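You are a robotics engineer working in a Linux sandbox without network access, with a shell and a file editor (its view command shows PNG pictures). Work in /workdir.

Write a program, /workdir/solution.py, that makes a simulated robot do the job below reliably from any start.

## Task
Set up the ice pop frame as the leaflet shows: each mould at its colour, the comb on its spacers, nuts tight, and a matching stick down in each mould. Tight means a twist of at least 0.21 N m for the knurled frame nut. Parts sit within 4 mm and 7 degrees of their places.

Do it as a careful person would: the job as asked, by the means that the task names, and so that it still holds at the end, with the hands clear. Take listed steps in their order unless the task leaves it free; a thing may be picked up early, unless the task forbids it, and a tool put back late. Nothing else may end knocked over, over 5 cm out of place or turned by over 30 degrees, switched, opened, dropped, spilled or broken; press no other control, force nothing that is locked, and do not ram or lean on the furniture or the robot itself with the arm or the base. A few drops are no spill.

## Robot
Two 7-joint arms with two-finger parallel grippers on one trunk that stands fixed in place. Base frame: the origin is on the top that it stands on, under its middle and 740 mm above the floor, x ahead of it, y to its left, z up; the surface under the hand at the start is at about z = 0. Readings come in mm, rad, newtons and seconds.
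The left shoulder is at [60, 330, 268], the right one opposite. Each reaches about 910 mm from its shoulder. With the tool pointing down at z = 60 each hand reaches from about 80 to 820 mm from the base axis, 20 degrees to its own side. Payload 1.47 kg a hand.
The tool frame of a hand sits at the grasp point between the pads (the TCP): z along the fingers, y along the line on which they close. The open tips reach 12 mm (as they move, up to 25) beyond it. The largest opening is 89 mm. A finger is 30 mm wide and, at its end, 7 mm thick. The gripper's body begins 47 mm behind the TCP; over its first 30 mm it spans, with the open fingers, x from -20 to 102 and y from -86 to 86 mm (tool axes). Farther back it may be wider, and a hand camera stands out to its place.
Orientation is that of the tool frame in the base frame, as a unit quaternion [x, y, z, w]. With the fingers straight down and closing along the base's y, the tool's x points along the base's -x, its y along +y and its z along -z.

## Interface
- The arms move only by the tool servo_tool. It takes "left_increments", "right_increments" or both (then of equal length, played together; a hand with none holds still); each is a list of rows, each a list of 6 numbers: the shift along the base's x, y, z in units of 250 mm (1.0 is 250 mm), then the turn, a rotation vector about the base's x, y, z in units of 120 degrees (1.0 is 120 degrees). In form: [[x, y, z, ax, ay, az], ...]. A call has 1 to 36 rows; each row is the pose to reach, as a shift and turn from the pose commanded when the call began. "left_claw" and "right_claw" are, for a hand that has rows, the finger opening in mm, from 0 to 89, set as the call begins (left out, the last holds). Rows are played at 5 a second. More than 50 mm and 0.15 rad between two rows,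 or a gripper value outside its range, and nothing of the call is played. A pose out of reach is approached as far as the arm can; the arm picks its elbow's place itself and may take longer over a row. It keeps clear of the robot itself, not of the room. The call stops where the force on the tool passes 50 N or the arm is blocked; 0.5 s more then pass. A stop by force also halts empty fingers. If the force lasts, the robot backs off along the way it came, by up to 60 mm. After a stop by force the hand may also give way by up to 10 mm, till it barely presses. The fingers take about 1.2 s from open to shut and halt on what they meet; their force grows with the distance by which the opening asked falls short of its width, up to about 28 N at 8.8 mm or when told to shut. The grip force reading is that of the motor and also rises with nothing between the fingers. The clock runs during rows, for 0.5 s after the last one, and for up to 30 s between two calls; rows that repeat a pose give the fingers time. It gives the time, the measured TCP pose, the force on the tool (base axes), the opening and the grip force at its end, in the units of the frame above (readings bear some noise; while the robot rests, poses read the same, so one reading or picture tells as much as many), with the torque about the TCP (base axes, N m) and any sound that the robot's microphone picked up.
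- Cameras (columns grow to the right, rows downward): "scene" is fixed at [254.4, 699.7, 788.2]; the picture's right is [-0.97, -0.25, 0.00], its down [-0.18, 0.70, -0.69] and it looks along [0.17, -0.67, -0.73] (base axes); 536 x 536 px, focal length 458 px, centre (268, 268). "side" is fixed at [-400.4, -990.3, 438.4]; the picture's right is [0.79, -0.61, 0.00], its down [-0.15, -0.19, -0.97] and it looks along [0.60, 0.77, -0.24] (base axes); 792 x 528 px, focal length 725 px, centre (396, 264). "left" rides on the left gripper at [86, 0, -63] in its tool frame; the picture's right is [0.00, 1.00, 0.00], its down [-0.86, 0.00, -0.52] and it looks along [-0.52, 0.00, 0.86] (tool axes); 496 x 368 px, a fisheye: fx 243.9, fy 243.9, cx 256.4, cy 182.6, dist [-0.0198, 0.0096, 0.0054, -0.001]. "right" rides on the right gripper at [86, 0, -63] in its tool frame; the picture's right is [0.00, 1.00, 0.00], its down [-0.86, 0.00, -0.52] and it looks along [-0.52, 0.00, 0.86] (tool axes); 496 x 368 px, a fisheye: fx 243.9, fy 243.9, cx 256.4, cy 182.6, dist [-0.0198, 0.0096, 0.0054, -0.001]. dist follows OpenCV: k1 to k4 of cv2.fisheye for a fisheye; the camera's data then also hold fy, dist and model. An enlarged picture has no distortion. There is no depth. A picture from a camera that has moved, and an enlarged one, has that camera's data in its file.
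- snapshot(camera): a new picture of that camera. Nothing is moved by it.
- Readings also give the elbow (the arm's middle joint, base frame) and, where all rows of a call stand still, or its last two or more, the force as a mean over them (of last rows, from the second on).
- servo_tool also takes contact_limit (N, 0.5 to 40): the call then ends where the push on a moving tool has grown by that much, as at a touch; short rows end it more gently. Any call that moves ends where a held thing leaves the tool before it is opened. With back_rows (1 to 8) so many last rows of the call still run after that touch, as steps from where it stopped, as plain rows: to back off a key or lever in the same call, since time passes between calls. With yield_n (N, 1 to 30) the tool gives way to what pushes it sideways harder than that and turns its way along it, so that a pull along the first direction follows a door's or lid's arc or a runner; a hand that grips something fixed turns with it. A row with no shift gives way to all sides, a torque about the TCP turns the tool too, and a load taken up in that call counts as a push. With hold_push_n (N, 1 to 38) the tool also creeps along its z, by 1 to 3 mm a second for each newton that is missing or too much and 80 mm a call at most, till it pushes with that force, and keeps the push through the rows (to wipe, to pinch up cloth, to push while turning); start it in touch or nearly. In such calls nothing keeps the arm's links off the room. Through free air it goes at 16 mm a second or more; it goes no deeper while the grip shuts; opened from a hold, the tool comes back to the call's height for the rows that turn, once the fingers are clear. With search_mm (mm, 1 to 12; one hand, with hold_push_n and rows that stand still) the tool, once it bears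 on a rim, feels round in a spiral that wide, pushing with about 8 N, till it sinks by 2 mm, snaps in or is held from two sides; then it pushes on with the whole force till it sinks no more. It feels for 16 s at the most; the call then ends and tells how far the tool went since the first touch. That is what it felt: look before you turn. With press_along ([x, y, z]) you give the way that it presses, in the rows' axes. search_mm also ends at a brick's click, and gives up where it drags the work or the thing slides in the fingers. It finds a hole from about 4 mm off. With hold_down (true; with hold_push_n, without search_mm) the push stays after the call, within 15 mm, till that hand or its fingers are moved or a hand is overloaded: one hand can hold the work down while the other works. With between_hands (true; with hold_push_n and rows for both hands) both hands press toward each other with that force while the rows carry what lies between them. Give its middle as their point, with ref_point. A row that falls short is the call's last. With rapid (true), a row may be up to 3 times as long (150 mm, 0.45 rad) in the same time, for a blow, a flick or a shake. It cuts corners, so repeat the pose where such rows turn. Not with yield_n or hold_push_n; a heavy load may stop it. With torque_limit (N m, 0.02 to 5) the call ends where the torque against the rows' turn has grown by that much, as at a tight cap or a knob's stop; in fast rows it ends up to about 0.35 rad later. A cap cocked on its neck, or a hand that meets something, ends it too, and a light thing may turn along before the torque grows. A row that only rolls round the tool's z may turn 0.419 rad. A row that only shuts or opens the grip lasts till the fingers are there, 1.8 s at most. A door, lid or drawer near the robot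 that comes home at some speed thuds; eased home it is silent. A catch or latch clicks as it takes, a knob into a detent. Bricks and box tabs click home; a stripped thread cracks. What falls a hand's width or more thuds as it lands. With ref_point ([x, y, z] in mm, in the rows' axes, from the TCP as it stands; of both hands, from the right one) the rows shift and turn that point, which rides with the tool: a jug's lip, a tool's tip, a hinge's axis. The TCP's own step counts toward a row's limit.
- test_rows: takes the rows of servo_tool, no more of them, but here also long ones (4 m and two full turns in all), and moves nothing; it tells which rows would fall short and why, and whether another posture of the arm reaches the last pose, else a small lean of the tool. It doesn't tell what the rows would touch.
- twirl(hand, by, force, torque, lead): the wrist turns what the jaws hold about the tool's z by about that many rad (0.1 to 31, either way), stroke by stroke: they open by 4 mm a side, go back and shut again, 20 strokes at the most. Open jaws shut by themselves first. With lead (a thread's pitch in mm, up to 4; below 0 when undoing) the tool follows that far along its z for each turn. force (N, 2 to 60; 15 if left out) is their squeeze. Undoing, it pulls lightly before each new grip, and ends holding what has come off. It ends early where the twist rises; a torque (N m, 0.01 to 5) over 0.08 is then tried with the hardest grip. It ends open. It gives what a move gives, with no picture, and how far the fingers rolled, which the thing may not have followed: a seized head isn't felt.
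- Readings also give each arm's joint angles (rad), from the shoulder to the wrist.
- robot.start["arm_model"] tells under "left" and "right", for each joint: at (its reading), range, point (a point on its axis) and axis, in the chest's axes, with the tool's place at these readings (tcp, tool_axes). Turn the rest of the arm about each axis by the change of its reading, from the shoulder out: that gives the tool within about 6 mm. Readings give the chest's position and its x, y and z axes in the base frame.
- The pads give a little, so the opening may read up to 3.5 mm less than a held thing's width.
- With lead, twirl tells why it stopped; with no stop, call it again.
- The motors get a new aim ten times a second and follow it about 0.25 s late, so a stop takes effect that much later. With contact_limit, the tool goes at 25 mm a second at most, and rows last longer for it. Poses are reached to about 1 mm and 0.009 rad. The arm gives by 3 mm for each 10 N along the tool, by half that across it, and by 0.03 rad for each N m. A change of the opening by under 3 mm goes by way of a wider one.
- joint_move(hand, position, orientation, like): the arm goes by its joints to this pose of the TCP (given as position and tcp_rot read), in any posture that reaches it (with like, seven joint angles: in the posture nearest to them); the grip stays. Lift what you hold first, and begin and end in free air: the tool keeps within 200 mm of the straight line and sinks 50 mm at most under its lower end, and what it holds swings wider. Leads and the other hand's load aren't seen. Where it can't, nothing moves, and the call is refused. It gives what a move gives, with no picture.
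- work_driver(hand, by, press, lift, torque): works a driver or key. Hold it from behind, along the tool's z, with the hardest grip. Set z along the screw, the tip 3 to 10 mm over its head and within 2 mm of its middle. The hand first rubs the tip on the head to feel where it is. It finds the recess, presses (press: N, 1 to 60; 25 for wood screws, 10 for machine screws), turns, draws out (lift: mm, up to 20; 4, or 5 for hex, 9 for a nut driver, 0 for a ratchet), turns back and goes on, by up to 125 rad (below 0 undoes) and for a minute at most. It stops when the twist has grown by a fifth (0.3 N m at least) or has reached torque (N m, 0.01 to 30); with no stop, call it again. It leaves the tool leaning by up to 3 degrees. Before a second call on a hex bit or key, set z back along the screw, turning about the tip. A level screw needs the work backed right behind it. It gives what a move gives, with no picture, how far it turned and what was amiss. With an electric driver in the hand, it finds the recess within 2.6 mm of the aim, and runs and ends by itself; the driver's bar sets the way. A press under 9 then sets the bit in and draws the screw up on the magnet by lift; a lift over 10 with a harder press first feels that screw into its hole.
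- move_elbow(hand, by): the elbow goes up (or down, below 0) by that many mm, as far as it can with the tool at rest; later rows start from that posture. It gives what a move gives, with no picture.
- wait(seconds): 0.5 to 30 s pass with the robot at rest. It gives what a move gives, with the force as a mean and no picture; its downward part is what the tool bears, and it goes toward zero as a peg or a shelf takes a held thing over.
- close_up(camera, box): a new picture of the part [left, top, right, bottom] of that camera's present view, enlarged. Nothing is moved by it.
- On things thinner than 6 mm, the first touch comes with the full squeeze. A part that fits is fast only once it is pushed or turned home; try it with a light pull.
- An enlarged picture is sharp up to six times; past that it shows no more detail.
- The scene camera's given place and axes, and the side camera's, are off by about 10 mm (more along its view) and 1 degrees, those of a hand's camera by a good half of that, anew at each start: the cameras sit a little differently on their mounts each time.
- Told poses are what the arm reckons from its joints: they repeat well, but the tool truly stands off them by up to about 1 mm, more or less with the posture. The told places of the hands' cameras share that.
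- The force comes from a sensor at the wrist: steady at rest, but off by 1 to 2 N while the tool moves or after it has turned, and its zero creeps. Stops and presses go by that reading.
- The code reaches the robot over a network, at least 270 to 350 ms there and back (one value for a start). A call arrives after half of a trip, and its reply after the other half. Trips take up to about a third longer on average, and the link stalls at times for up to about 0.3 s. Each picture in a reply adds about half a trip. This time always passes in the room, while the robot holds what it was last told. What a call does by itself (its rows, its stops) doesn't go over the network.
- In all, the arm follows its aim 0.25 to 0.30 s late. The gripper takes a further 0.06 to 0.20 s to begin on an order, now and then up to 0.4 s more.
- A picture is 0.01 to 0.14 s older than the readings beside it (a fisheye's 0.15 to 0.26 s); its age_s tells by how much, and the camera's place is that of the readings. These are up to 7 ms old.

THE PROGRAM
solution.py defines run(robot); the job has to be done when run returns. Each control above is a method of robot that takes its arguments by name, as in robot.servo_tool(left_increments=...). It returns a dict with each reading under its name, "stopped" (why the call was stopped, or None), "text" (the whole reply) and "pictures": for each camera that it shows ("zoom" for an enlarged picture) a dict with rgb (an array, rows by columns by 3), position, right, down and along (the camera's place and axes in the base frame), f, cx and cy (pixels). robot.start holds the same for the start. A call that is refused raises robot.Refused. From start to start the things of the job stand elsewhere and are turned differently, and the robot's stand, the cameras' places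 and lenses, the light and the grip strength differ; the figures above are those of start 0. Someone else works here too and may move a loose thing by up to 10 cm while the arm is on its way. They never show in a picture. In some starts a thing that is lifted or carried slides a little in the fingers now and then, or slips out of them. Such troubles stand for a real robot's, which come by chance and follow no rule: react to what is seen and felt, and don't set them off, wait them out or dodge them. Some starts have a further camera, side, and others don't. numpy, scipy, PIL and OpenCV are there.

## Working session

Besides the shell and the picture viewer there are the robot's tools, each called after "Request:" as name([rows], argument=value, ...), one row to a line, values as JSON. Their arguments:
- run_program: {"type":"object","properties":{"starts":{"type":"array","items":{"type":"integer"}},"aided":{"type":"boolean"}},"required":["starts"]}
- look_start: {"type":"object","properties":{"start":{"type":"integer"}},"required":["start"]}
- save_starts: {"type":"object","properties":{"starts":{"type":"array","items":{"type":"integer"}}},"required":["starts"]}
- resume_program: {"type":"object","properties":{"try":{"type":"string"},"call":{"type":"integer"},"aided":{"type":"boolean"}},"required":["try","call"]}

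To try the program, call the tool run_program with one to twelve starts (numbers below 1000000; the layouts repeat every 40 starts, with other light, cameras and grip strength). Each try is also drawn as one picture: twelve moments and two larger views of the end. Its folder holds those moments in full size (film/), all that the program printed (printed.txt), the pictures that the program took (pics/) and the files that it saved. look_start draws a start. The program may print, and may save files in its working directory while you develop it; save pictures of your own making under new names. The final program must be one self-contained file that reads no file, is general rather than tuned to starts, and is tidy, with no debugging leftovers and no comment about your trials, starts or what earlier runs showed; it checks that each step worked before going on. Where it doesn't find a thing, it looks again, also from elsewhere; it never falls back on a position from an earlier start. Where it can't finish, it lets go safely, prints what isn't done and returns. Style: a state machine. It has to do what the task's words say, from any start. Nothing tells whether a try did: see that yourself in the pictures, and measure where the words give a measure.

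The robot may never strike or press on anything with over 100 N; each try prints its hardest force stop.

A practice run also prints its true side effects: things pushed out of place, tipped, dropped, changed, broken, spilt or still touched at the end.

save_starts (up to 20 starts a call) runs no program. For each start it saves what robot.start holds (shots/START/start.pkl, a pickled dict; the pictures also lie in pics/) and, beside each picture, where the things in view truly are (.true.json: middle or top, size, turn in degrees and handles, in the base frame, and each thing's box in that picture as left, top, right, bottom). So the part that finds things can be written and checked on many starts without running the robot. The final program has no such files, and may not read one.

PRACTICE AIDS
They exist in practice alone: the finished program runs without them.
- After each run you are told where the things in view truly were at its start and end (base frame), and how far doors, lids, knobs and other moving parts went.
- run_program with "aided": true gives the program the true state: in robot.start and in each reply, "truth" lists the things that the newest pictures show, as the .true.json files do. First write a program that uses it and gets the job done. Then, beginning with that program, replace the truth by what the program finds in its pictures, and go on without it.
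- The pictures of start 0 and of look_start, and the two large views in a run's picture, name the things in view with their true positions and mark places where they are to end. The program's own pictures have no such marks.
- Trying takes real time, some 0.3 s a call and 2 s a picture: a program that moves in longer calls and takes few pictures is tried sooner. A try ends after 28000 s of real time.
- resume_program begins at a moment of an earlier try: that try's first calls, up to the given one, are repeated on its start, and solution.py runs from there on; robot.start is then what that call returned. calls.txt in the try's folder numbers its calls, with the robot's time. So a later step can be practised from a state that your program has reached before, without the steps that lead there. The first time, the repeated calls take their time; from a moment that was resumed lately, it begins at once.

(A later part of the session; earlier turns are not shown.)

```bash
cd /workdir && cat src/b_models.py && cat src/e_arm.py
```

```text
# ---------------------------------------------------------------- the things of the job

SLOTS = (np.arange(6) - 2.5) * 48
STUDS = (-170.0, 170.0)
PLATE_TOP, STUD_TOP = 80.0, 130.0
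RIM_FOOT, MOULD_TOP = 70.0, 84.0
SPACER_TOP, COMB_TOP, NUT_TOP = 22.0, 12.0, 18.0
BLADE_TOP, STICK_TOP = 71.0, 116.0
CUPS = [(60 * i, 43 * j) for i in (-1, 0, 1) for j in (-1, 1)]
TABLE_SIZE = np.array([812.0, 1287.0])

FRAME = Shape(
    [block(372, 90, 77, PLATE_TOP), block(296, 2, 54, 79, (0, -46), drawn=False)]
    + [block(3, 90, 0, 77, (x, 0), drawn=False) for x in (-184.5, 184.5)]
    + [block(372, 90, 0, 4, drawn=False)]
    + [Solid(circle(7.9, PLATE_TOP, (x, 0)), circle(7.9, STUD_TOP - 0.9, (x, 0)), circle(6.1, STUD_TOP, (x, 0)))
       for x in STUDS],
    [(oblong(27.6, 51.6, PLATE_TOP, at=(x, 0)), Z) for x in SLOTS]
    + [(oblong(27.6, 51.6, 77, at=(x, 0)), np.array([-Y, X, Y, -X])) for x in SLOTS],
    spacing=2.5,
    boxes=[box(372, 93, 0, PLATE_TOP)] + [box(8, 8, PLATE_TOP, STUD_TOP, (x, 0), 4) for x in STUDS])
MOULD = Shape(
    [Solid(oblong(32, 56, RIM_FOOT, 8), oblong(32, 56, MOULD_TOP, 8)),
     Solid(oblong(19, 43, 0, 6), oblong(26, 50, RIM_FOOT, 7))],
    [(oblong(21.6, 45.6, MOULD_TOP, 4), Z)],
    boxes=[box(32, 56, RIM_FOOT, MOULD_TOP, corner=8), box(24, 48, 0, RIM_FOOT, corner=6)])
SPACER = Shape(
    [Solid(circle(20, 0), circle(20, SPACER_TOP))], [(circle(11.6, SPACER_TOP), Z), (circle(11.6, 0), -Z)],
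    spacing=1.5, boxes=[box(20, 20, 0, SPACER_TOP, corner=10)])
COMB = Shape(
    [block(368, 36, 0, COMB_TOP)],
    [(oblong(13, 17, COMB_TOP, at=(x, 0)), Z) for x in SLOTS] + [(circle(9.5, COMB_TOP, (x, 0)), Z) for x in STUDS]
    + [(oblong(4, 9.5, COMB_TOP, at=(x, -13.25)), Z) for x in SLOTS],
    spacing=2.5, boxes=[box(368, 36, 0, COMB_TOP)])
NUT = Shape(
    [Solid(circle(27.6, 6), circle(27.6, NUT_TOP - 0.3)), Solid(circle(18, 0), circle(18, 6))],
    [(circle(8.4, NUT_TOP), Z)],
    spacing=1.6, boxes=[box(28, 28, 6, NUT_TOP, corner=14), box(18, 18, 0, 6, corner=9)])
STICK = Shape(
    [Solid(oblong(12, 16, BLADE_TOP, 3, steps=2), oblong(12, 16, STICK_TOP - 3, 3, steps=2),
           oblong(9, 12, STICK_TOP, 3, steps=2)),
     Solid(oblong(1, 8, 0), oblong(3, 10, 6), oblong(3, 10, BLADE_TOP))],
    spacing=1.5, boxes=[box(12, 16, BLADE_TOP, STICK_TOP, corner=3), box(3, 10, 0, BLADE_TOP)])
RACK = Shape(
    [block(180, 160, 0, 5.5)] + [block(30, 54, 5.5, 29, at, drawn=False) for at in CUPS],
    [(oblong(sx, sy, 29, corner, at, 1), Z) for at in CUPS for sx, sy, corner in ((23, 47, 3), (30.4, 54.6, 4))],
    spacing=6, boxes=[box(180, 160, 0, 6)] + [box(31, 55, 0, 29, at, 5) for at in CUPS])
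HOLDER = Shape([block(150, 110, 0, 74)], spacing=5, boxes=[box(151, 111, 0, 75)])
LEAFLET = Shape(
    [Solid(oblong(408, 2, 6), oblong(408, 2, 264, at=(0, 152))), block(408, 195, 0, 3, (0, 97), drawn=False)],
    spacing=10,
    boxes=[box(410, 60, 0, 305, (0, 27), pose=turn(X * -30.5 * DEG)), box(410, 200, 0, 5, (0, 98)),
           box(410, 100, 0, 170, (0, 150))])
TABLE = Shape([block(*TABLE_SIZE, -1, 0)], spacing=15)


def tip_reach(opening):
    """How far the finger tips reach beyond the TCP."""
    return np.sqrt(55 ** 2 - ((opening - 18) / 2) ** 2) - 30


def finger_layer(width, start, end, inner, outer, corner, drawn=True):
    rings = [oblong(width, end - start, depth, corner, (0, (start + end) / 2), 3) for depth in (inner, outer)]
    return Solid(*[apply(turn(X * -np.pi / 2), ring) for ring in rings], drawn=drawn)


FINGER = Shape([finger_layer(29, 0.7, 40, 0, 1.5, 4.5), finger_layer(30, 0, 40, 1.5, 7.3, 4.5),
                finger_layer(16, 10, 55, 7.3, 13.8, 6)], spacing=1.5)
KNUCKLE = Shape([Solid(oblong(28, 60, -85, at=(0, 14)), oblong(28, 52, -66, at=(0, 18)),
                       oblong(28, 18, -39, at=(0, 7)))], spacing=50)
PALM = Shape([Solid(oblong(66, 90, -135), oblong(44, 100, -47))], spacing=50)


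def finger_poses(opening):
    return [turn(Z * side) @ shift([0, opening / 2, tip_reach(opening)]) for side in (0, np.pi)]


FINGER_BALLS = np.array(
    [[x, 3.7, z, 3.7] for x in (-11.3, -3.8, 3.8, 11.3) for z in (-3.7, -10)]
    + [[x, 3.7, z, 3.7] for x in (-11.3, 11.3) for z in (-17, -24, -31, -37)]
    + [[x, 9, z, 5] for x in (-3.3, 3.3) for z in (-15, -23, -31)]
    + [[0, 7, -47, 13], [0, 21, -56, 9], [0, 33, -69, 10]])
PALM_BALLS = np.array(
    [[0, y, -67, 22] for y in (-29, -10, 10, 29)] + [[0, y, -98, 29] for y in (-18, 18)]
    + [[-38, 0, -92, 20], [-38, 0, -112, 20], [86, 0, -63, 20], [62, 0, -80, 9], [45, 0, -91, 9]]
    + [[0, 0, z, 43] for z in (-135, -170, -205, -245)])


def hand_balls(opening):
    """Balls (x, y, z, radius) that cover a hand, in the tool frame."""
    return np.vstack([move_balls(pose, FINGER_BALLS) for pose in finger_poses(opening)] + [PALM_BALLS])


def move_balls(pose, balls):
    return np.c_[apply(pose, balls[:, :3]), balls[:, 3]]


def shape_balls(shape):
    """Balls that cover a shape's boxes."""
    balls = []
    for pose, half, _ in shape.boxes:
        counts = np.ceil(half / 9.5).astype(int)
        cells = itertools.product(*[(2 * np.arange(n) + 1 - n) / n for n in counts])
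        balls += [[*apply(pose, half * cell), 0.85 * norm(half / counts)] for cell in cells]
    return np.array(balls)


# ---------------------------------------------------------------- the arms' kinematics

class Linkage:
    """One arm's joints: where they put the tool and the links, and which angles reach a pose."""

    def __init__(self, model, chest):
        self.told = np.array(model["at"])
        self.low, self.high = np.array(model["range"]).T
        self.points = apply(chest, model["point"])
        self.axes = unit(np.array(model["axis"]) @ chest[:3, :3].T)
        self.tool = shift(apply(chest, model["tcp"]))
        self.tool[:3, :3] = Rotation.from_matrix(chest[:3, :3] @ np.array(model["tool_axes"]).T).as_matrix()
        self.cross = np.array([np.cross(np.eye(3), axis) for axis in self.axes])
        self.shoulder = self.points[0]
        self.sense = np.sign(self.axes[0, 2])

    def forward(self, joints):
        """The tool's pose, and a point on and the direction of each joint's axis."""
        change = (joints - self.told)[:, None, None]
        steps = np.tile(np.eye(4), (7, 1, 1))
        steps[:, :3, :3] += np.sin(change) * self.cross + (1 - np.cos(change)) * self.cross @ self.cross
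        steps[:, :3, 3] = self.points - np.einsum("kij,kj->ki", steps[:, :3, :3], self.points)
        links = np.array(list(itertools.accumulate(steps, np.matmul)))
        points = np.einsum("kij,kj->ki", links[:, :3, :3], self.points) + links[:, :3, 3]
        return links[-1] @ self.tool, points, np.einsum("kij,kj->ki", links[:, :3, :3], self.axes)

    def follow(self, joints, pose, swivel=1.0):
        """The angles that reach this pose by the least change, or None. Without swivel the elbow keeps its side."""
        share = np.array([1, 1, swivel, 1, 1, 1, 1])
        for _ in range(25):
            tool, points, axes = self.forward(joints)
            error = np.r_[(pose[:3, 3] - tool[:3, 3]) / 300, cv2.Rodrigues(pose[:3, :3] @ tool[:3, :3].T)[0][:, 0]]
            if np.abs(error).max() < 1e-3:
                inside = np.all((joints > self.low + 0.04) & (joints < self.high - 0.04))
                return joints if inside and norm(points[4] - points[1]) < 643 else None
            rates = np.r_[np.cross(axes, tool[:3, 3] - points).T / 300, axes.T] * share
            step = share * (rates.T @ np.linalg.solve(rates @ rates.T + 5e-4 * np.eye(6), error))
            joints = joints + step * min(1, 0.5 / np.abs(step).max())
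        return None

    def posture(self, pose):
        """The angles for this pose with the elbow straight up, or None."""
        out = apply(pose, [0, 0, -247]) - self.shoulder
        if not 140 < norm(out) < 725:
            return None
        far = norm(out[:2])
        shoulder, elbow = np.interp(far, [190, 400, 720], [-1.1, 0, 1.1]), np.interp(far, [190, 400, 720], [3, 2.4, 0.8])
        joints = np.array([self.sense * heading(out), shoulder, 0, elbow, 0, np.pi - shoulder - elbow, 0])
        rest = self.forward(joints)[0][:3, :3].T @ pose[:3, :3]
        joints[6] = self.sense * np.arctan2(rest[1, 0] - rest[0, 1], rest[0, 0] + rest[1, 1])
        joints = self.follow(joints, pose, swivel=0.0)
        return joints if joints is not None and abs(joints[6]) < 2.85 and abs(joints[4]) < 2.2 else None

    def balls(self, joints):
        """Balls that cover the moving links, from the upper arm to the wrist."""
        _, p, a = self.forward(joints)
        up, out = a[2] * self.sense, a[4] * self.sense
        return np.array([[*centre, radius] for centre, radius in [
            (p[1] + 58 * a[1], 58), (p[1] + 70 * up + 55 * a[1], 55), (p[1] + 135 * up + 20 * a[1], 58),
            (p[1] + 200 * up, 50), (p[2] - 45 * up, 52), (p[3] - 10 * a[3], 52), (p[3] + 55 * a[3], 50),
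            (p[4] - 275 * out + 45 * a[3], 55), (p[4] - 210 * out + 10 * a[3], 52), (p[4] - 155 * out, 45),
            (p[4] - 105 * out, 45), (p[4] - 55 * out, 48), (p[4] - 15 * a[5], 48), (p[4] + 35 * a[5], 45)]])

    def column(self):
        return np.array([[*self.shoulder[:2], z, 50] for z in range(25, 280, 35)])
```

```bash
cd /workdir && cat src/c_vision.py && cat dev.py && cat exp/base.py && cat lay.py mont.py
```

```text
# ---------------------------------------------------------------- pictures

HUES = {"orange": (12, 42), "yellow": (43, 70), "green": (105, 175), "blue": (200, 245), "pink": (305, 357)}
COLOURS = ["dark", "white"] + list(HUES)


class Body:
    """A shape somewhere in the room."""

    def __init__(self, shape, pose, colour=None):
        self.shape, self.pose, self.colour = shape, pose, colour

    @property
    def middle(self):
        return apply(self.pose, self.shape.middle)

    def hides(self, eye, points):
        back = inverse(self.pose)
        return self.shape.hides(apply(back, eye), apply(back, points))


class Mount:
    """How a camera truly sits, from where it is said to sit."""

    def __init__(self):
        self.pose = np.eye(4)


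class View:
    """A picture without distortion, with its camera and the parts of the robot that may be in it."""

    def __init__(self, picture, mount, robot_bodies=()):
        self.rgb = cv2.GaussianBlur(np.asarray(picture["rgb"], np.float32), (0, 0), 0.7)
        self.size = np.array(self.rgb.shape[1::-1])
        self.told = camera_pose(picture)
        self.f = picture["f"]
        self.centre = np.array([picture["cx"], picture["cy"]]) - 0.5
        self.mount = mount
        self.robot_bodies = list(robot_bodies)
        self.colours = sort_colours(self.rgb)

    @property
    def pose(self):
        return self.told @ self.mount.pose

    def project(self, points):
        local = apply(inverse(self.pose), points)
        return self.centre + self.f * local[..., :2] / np.maximum(local[..., 2:], 1.0)

    def holds(self, pixels, border=0):
        return np.all((pixels >= border) & (pixels <= self.size - 1 - border), axis=-1)

    def scale(self, point):
        """Pixels for each mm at this point."""
        return self.f / max(apply(inverse(self.pose), point)[2], 40.0)

    def mask(self, colour):
        return self.colours == COLOURS.index(colour)


def camera_pose(picture):
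    pose = shift(picture["position"])
    axes = np.column_stack([picture["right"], picture["down"], picture["along"]])
    pose[:3, :3] = Rotation.from_matrix(axes).as_matrix()
    return pose


def sort_colours(rgb):
    """Each pixel's index in COLOURS, once the cast of the grey surroundings is taken out."""
    some = rgb[::4, ::4].reshape(-1, 3)
    grey = some[(np.ptp(some, axis=1) < 0.25 * some.max(1)) & (some.max(1) > 35) & (some.max(1) < 245)]
    cast = grey.mean(0) if len(grey) > 200 else np.ones(3)
    hue, strength, value = cv2.split(cv2.cvtColor(rgb * np.float32(cast.mean() / cast), cv2.COLOR_RGB2HSV))
    table_value = np.percentile(grey.max(1), 35) if len(grey) > 200 else 80
    colours = np.uint8((strength < 0.25) & (value > np.clip(1.55 * table_value, 85, 150)))
    vivid = (strength > 0.27) & (strength * value > 14)
    for name, (low, high) in HUES.items():
        colours[vivid & (hue >= low) & (hue <= high) & ((name != "blue") | (strength > 0.42))] = COLOURS.index(name)
    return colours


def sample(image, pixels):
    pixels = np.float32(pixels)
    return cv2.remap(image, pixels[..., 0], pixels[..., 1], cv2.INTER_LINEAR, borderMode=cv2.BORDER_REPLICATE)


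# ---------------------------------------------------------------- fitting shapes to pictures

class Trace:
    """The edges that a body should show in a view, and what the picture holds across each of them."""

    def __init__(self, view, body, others, reach, by_colour=False):
        shape, camera = body.shape, view.pose
        eye = apply(inverse(body.pose), camera[:3, 3])
        sight = eye - shape.points
        front_a = np.sum(shape.face_a * sight, axis=1) > 0
        front_b = np.sum(shape.face_b * sight, axis=1) > 0
        outline = front_a != front_b
        index = np.flatnonzero(outline if by_colour else outline | (shape.sharp & front_a))
        index = index[view.holds(view.project(apply(body.pose, shape.points[index])), 3)]
        index = index[~shape.hides(eye, shape.points[index])]
        if by_colour:
            beside = shape.points[index] + 0.6 * (shape.face_a + shape.face_b)[index]
            index = index[~shape.hides(eye, eye + 3 * (beside - eye))]
        for other in itertools.chain(others, view.robot_bodies):
            if other is not body and len(index) and may_overlap(camera[:3, 3], body, other):
                index = index[~other.hides(camera[:3, 3], apply(body.pose, shape.points[index]))]
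        self.index, self.reach = index, reach
        if not len(index):
            return
        axes = body.pose[:3, :3].T
        self.points = apply(body.pose, shape.points[index])
        self.pixels = view.project(self.points)
        along = unit(view.project(self.points + 0.1 * shape.tangents[index] @ axes) - self.pixels)
        outward = view.project(self.points + 0.1 * (shape.face_a + shape.face_b)[index] @ axes) - self.pixels
        across = along[:, ::-1] * [1, -1]
        across[np.sum(across * outward, axis=1) < 0] *= -1
        local = apply(inverse(camera), self.points)
        slope = np.c_[across, -np.sum(across * local[:, :2], axis=1) / local[:, 2]]
        self.gain = (slope * view.f / local[:, 2:]) @ camera[:3, :3].T
        line = self.pixels[:, None] + np.arange(-reach - 2, reach + 3)[:, None] * across[:, None]
        image = np.float32(view.mask(body.colour)) if by_colour else view.rgb
        profile = sum(sample(image, line + k * along[:, None]) for k in (-1.5, 0, 1.5)) / 3
        if by_colour:
            profile = ndimage.gaussian_filter1d(profile, 1.0, axis=1)
            self.contrast = 10 * np.maximum(profile[:, :-2] - profile[:, 2:], 0)
        else:
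            change = norm(profile[:, 2:] - profile[:, :-2])
            self.contrast = change / (3 + 0.035 * profile[:, 1:-1].mean(2))

    def edges(self):
        """For each point, how many pixels off its likeliest edge lies, and how clear that is (0 to 1)."""
        before, here, after = self.contrast[:, :-2], self.contrast[:, 1:-1], self.contrast[:, 2:]
        steps = np.arange(-self.reach, self.reach + 1)
        peak = (here >= before) & (here > after) & (here > 0.8)
        clear = np.where(peak, here / (here + 2), 0)
        best = np.argmax(clear * np.exp(-np.square(steps / self.reach)), axis=1)
        pick = np.arange(len(best)), best
        a, b, c = before[pick], here[pick], after[pick]
        return steps[best] + np.clip(0.5 * (c - a) / np.maximum(2 * b - a - c, 1e-6), -0.5, 0.5), clear[pick]


def may_overlap(eye, a, b):
    to_a, to_b = a.middle - eye, b.middle - eye
    far_a, far_b = np.sqrt(to_a @ to_a), np.sqrt(to_b @ to_b)
    if far_a < a.shape.radius or far_b < b.shape.radius:
        return True
    return to_a @ to_b > far_a * far_b * np.cos(np.arcsin(a.shape.radius / far_a) + np.arcsin(b.shape.radius / far_b))


class Freedom:
    """How far a fit may move something: the spread of three shifts (mm) and three turns (degrees)."""

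    def __init__(self, thing, spread, axes=None):
        self.thing = thing
        self.spread = np.array(spread, float) * [1, 1, 1, DEG, DEG, DEG] + 1e-7
        self.axes = shift(thing.middle) if axes is None else axes
        self.first = thing.pose
        self.moved = np.zeros(6)

    def move(self, step):
        self.moved += step
        self.thing.pose = self.axes @ shift(self.moved[:3]) @ turn(self.moved[3:]) @ inverse(self.axes) @ self.first


def pixel_rates(trace, axes):
    """How the traced edges move in the picture with shifts along and turns about these axes."""
    lever = np.cross(trace.points - axes[:3, 3], trace.gain)
    return np.c_[trace.gain @ axes[:3, :3], lever @ axes[:3, :3]]


ON_TABLE = (30, 30, 0, 0, 0, 20)
ANY_WAY = (30, 30, 30, 20, 20, 20)
ARM_ERROR = np.array([0.4, 0.4, 0.4, 0.06 * DEG, 0.06 * DEG, 0.06 * DEG])


def fit(views, bodies, others=(), reaches=(8, 4, 2, 2), by_colour=False, mounts=()):
    """Moves bodies and camera mounts (given as Freedoms) until their edges lie on those in the views.

    With several views, each camera may also stand a little off its told place.
    """
    free = list(bodies) + list(mounts)
    size = 6 * len(free)
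    stiffness = np.concatenate([f.spread for f in free]) ** -2
    slack = np.diag((ARM_ERROR * (1 if len(views) > 1 else 1e-3)) ** -2)
    for reach in reaches:
        equations = []
        for view in views:
            rows = []
            for k, body in enumerate(bodies):
                trace = Trace(view, body.thing, others, reach, by_colour)
                if len(trace.index):
                    rates = np.zeros((len(trace.index), size + 6))
                    rates[:, 6 * k:6 * k + 6] = pixel_rates(trace, body.axes @ shift(body.moved[:3]))
                    rates[:, size:] = -pixel_rates(trace, view.pose)
                    for j, mount in enumerate(mounts, len(bodies)):
                        if mount.thing is view.mount:
                            rates[:, 6 * j:6 * j + 6] = rates[:, size:]
                    rows.append((rates, *trace.edges()))
            if rows:
                equations.append([np.concatenate(column) for column in zip(*rows)])
        errors = [offsets for _, offsets, _ in equations]
        for tolerance in (0.7 * reach, 0.45 * reach, 0.3 * reach, 0.3 * reach):
            matrix = np.diag(stiffness)
            pull = -stiffness * np.concatenate([f.moved for f in free])
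            own_shares = []
            for (rates, offsets, clear), error in zip(equations, errors):
                weight = clear / np.square(1 + np.square(error / tolerance)) / max(1.0, 0.3 * reach) ** 2
                sums = (rates.T * weight) @ np.c_[rates, offsets]
                own = np.linalg.solve(sums[size:, size:-1] + slack, sums[size:])
                rest = sums[:size] - sums[:size, size:-1] @ own
                matrix += rest[:, :size]
                pull += rest[:, -1]
                own_shares.append(own)
            step = np.linalg.solve(matrix, pull)
            errors = [offsets - rates @ np.r_[step, own[:, -1] - own[:, :size] @ step]
                      for (rates, offsets, _), own in zip(equations, own_shares)]
        for k, freedom in enumerate(free):
            freedom.move(step[6 * k:6 * k + 6])


def slide(views, body, others, span, directions=(X, Y), by_colour=False):
    """Shifts a body by up to span along two directions, to where most of its edges meet edges."""
    steps = np.linspace(-span, span, 41)
    moves = (steps[:, None, None] * directions[0] + steps[None, :, None] * directions[1]).reshape(-1, 3)
    votes = np.zeros(len(moves))
    for view in views:
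        probe = Trace(view, body, others, 1, by_colour)
        if not len(probe.index):
            continue
        reach = int(np.clip(1.2 * span * np.median(norm(probe.gain)), 3, 150))
        trace = Trace(view, body, others, reach, by_colour)
        clear = ndimage.maximum_filter1d(trace.contrast / (trace.contrast + 2), 1 + 2 * (reach // 25), axis=1)
        clear = ndimage.gaussian_filter1d(clear, 0.5 + reach / 40, axis=1)
        clear = np.pad(clear - clear.mean(1, keepdims=True), ((0, 0), (1, 1)))
        column = np.clip(np.rint(trace.gain @ moves.T).astype(int) + reach + 2, 0, 2 * reach + 4)
        votes += np.take_along_axis(clear, column, axis=1).sum(0)
    body.pose = shift(moves[np.argmax((votes + 1e-6) * (1 - 0.1 * norm(moves) / span))]) @ body.pose


def support(views, body, others=(), within=0.5):
    """The share of a body's edges that the views show within so many mm, and the number of points tried."""
    found = tried = 0
    for view in views:
        trace = Trace(view, body, others, 4)
        if len(trace.index):
            offsets, clear = trace.edges()
            found += np.sum((clear > 0) & (np.abs(offsets) < np.maximum(1.2, within * norm(trace.gain))))
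            tried += len(offsets)
    return found / max(tried, 1), tried
import numpy as np,cv2,pickle,glob
from mont import mont
def load(*parts):
    g={}
    for f in sorted(glob.glob('/workdir/src/*.py')):
        if (not parts and not f.split('/')[-1].startswith('z')) or f.split('/')[-1][0] in parts: exec(compile(open(f).read(),f,'exec'),g)
    return g
def overlay(g,view,bodies,others=(),up=2,crop=None,reach=3):
    im=cv2.resize(np.uint8(np.clip(view.rgb,0,255)),None,fx=up,fy=up,interpolation=cv2.INTER_CUBIC);allp=[]
    for b in bodies:
        t=g['Trace'](view,b,others,reach)
        if not len(t.index): continue
        o,c=t.edges();allp.append(t.pixels)
        for p,oo,cc in zip(t.pixels,o,c):
            cv2.circle(im,tuple(np.int32(((p+.5)*up-.5)*16)),14,(0,255,0) if cc>0 and abs(oo)<1.2 else (255,0,0),-1,cv2.LINE_AA,4)
    if crop and allp:
        P=np.vstack(allp)*up;c=(P.min(0)+P.max(0))/2;r=np.ptp(P,axis=0).max()/2*1.2+8
        im=cv2.warpAffine(im,np.array([[1,0,r-c[0]],[0,1,r-c[1]]])*crop/(2*r),(crop,crop))
    return im
import numpy as np, pickle, time, os
from scipy.spatial.transform import Rotation as Rot
def Rz(a): return Rot.from_rotvec([0,0,a]).as_matrix()
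def Ry(a): return Rot.from_rotvec([0,a,0]).as_matrix()
def Rx(a): return Rot.from_rotvec([a,0,0]).as_matrix()
D=np.pi/180
def down(yaw,pitch=0):  # yaw: heading of tool x
    return Rz(yaw)@np.diag([1.,-1,-1])@Ry(pitch)
CAM=np.array([86,0,-63.]); AL=np.array([-.5166,0,.8563])
class Bot:
    def __init__(s,robot): s.r=robot; s.last=dict(robot.start); s.log=[]
    def call(s,name,**k):
        t=time.time(); r=getattr(s.r,name)(**k); s.dt=time.time()-t
        s.last.update({a:b for a,b in r.items()}); return r
    def pose(s,h): return np.array(s.last[h+'_position']),Rot.from_quat(s.last[h+'_tcp_rot']).as_matrix()
    def go(s,h,p=None,R=None,claw=None,step=45,hold=0,quiet=False,**k):
        p0,R0=s.pose(h); p=p0 if p is None else np.array(p,float); R=R0 if R is None else R
        w=Rot.from_matrix(R@R0.T).as_rotvec(); n=int(max(1,np.ceil(np.linalg.norm(p-p0)/step),np.ceil(np.linalg.norm(w)/.14)))
        rows=[list(map(float,np.r_[(p-p0)/250,w/(120*D)]*min(1,(i+1)/n))) for i in range(n+hold)]
        a={h+'_increments':rows}
        if claw is not None: a[h+'_claw']=claw
        t0=s.last['t'];r=s.call('servo_tool',**a,**k); p1,R1=s.pose(h)
        if not quiet: print(h,'n',n,'real %.1f sim %.1f'%(s.dt,r['t']-t0),'err',(p1-p).round(1),(Rot.from_matrix(R1@R.T).as_rotvec()/D).round(2),'q',r[h+'_joint angles'],r['stopped'],list(r.get('pictures',{})))
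        return r
    def look(s,h,target,dist,yaw,pitch=0,**k):
        R=down(yaw*D,pitch*D); p=np.array(target)-R@(CAM+AL*dist); return s.go(h,p,R,**k)
    def pic(s,h,box=None,tag=''):
        r=s.call('snapshot',camera=h) if box is None else s.call('close_up',camera=h,box=box)
        P=dict(r['pictures'][h if box is None else 'zoom']); P['hand']=h;P['tag']=tag;P['box']=box
        P['read']={a:b for a,b in s.last.items() if a not in('pictures','arm_model')}
        s.log.append(P); return r
    def save(s): pickle.dump(s.log,open('log.pkl','wb'))
import json,pickle,glob,numpy as np,cv2
def things(s):
    d={}
    for f in glob.glob(f'shots/{s}/pics/*.true.json'):
        for t in json.load(open(f))['things']:
            d[(t['name'],tuple(t.get('centre',t.get('top',[0]))))]=t
    return list(d.values())
if __name__=='__main__':
    names={}
    for k in range(2):
        W=np.full((4*330,5*400,3),255,np.uint8)
        for i in range(20):
            s=k*20+i
            ox,oy=400*(i%5),330*(i//5)
            P=lambda x,y:(int(ox+200-y*.36),int(oy+300-x*.36))
            cv2.putText(W,str(s),(ox+5,oy+20),0,.6,(0,0,0))
            cv2.rectangle(W,(ox,oy),(ox+399,oy+329),(0,0,0))
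            for y in(330,-330): cv2.circle(W,P(60,y),22,(0,0,0))
            for t in things(s):
                names.setdefault(t['name'],[]).append((s,t))
                c=t['centre'];sz=t['size'];a=np.radians(t['yaw'])
                col=(0,0,0)
                for n,cc in dict(orange=(0,128,255),pink=(180,60,255),green=(0,160,0),comb=(255,0,0),nut=(0,200,200)).items():
                    if n in t['name']: col=cc
                sx,sy=sz[:2]
                if t['tilt']>45: sx=sz[2]
                pts=[P(c[0]+u*sx/2*np.cos(a)-v*sy/2*np.sin(a),c[1]+u*sx/2*np.sin(a)+v*sy/2*np.cos(a)) for u,v in((1,1),(1,-1),(-1,-1),(-1,1))]
                cv2.polylines(W,[np.array(pts)],True,col,2 if t['tilt']>45 else 1)
                cv2.line(W,P(*c[:2]),P(c[0]+sx/2*np.cos(a),c[1]+sx/2*np.sin(a)),col)
        cv2.imwrite(f'v/lay{k}.png',W)
    for n,L in names.items():
        C=np.array([t['centre'] for s,t in L]);print(n,len(L),C.min(0),C.max(0),set(tuple(t['size']) for s,t in L),sorted(set(t['tilt'] for s,t in L)),min(t['yaw'] for s,t in L),max(t['yaw'] for s,t in L))
import sys
from PIL import Image
def mont(files,out,cols=3,scale=1.0):
    ims=[Image.open(f).convert('RGB') if isinstance(f,str) else Image.fromarray(f) for f in files]
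    ims=[i.resize((int(i.width*scale),int(i.height*scale)),Image.LANCZOS) for i in ims]
    w=max(i.width for i in ims);h=max(i.height for i in ims)
    W=Image.new('RGB',(w*min(cols,len(ims)),h*((len(ims)+cols-1)//cols)))
    for k,i in enumerate(ims): W.paste(i,(w*(k%cols),h*(k//cols)))
    W.save(out)
if __name__=='__main__': mont(sys.argv[4:],sys.argv[1],int(sys.argv[2]),float(sys.argv[3]))
```

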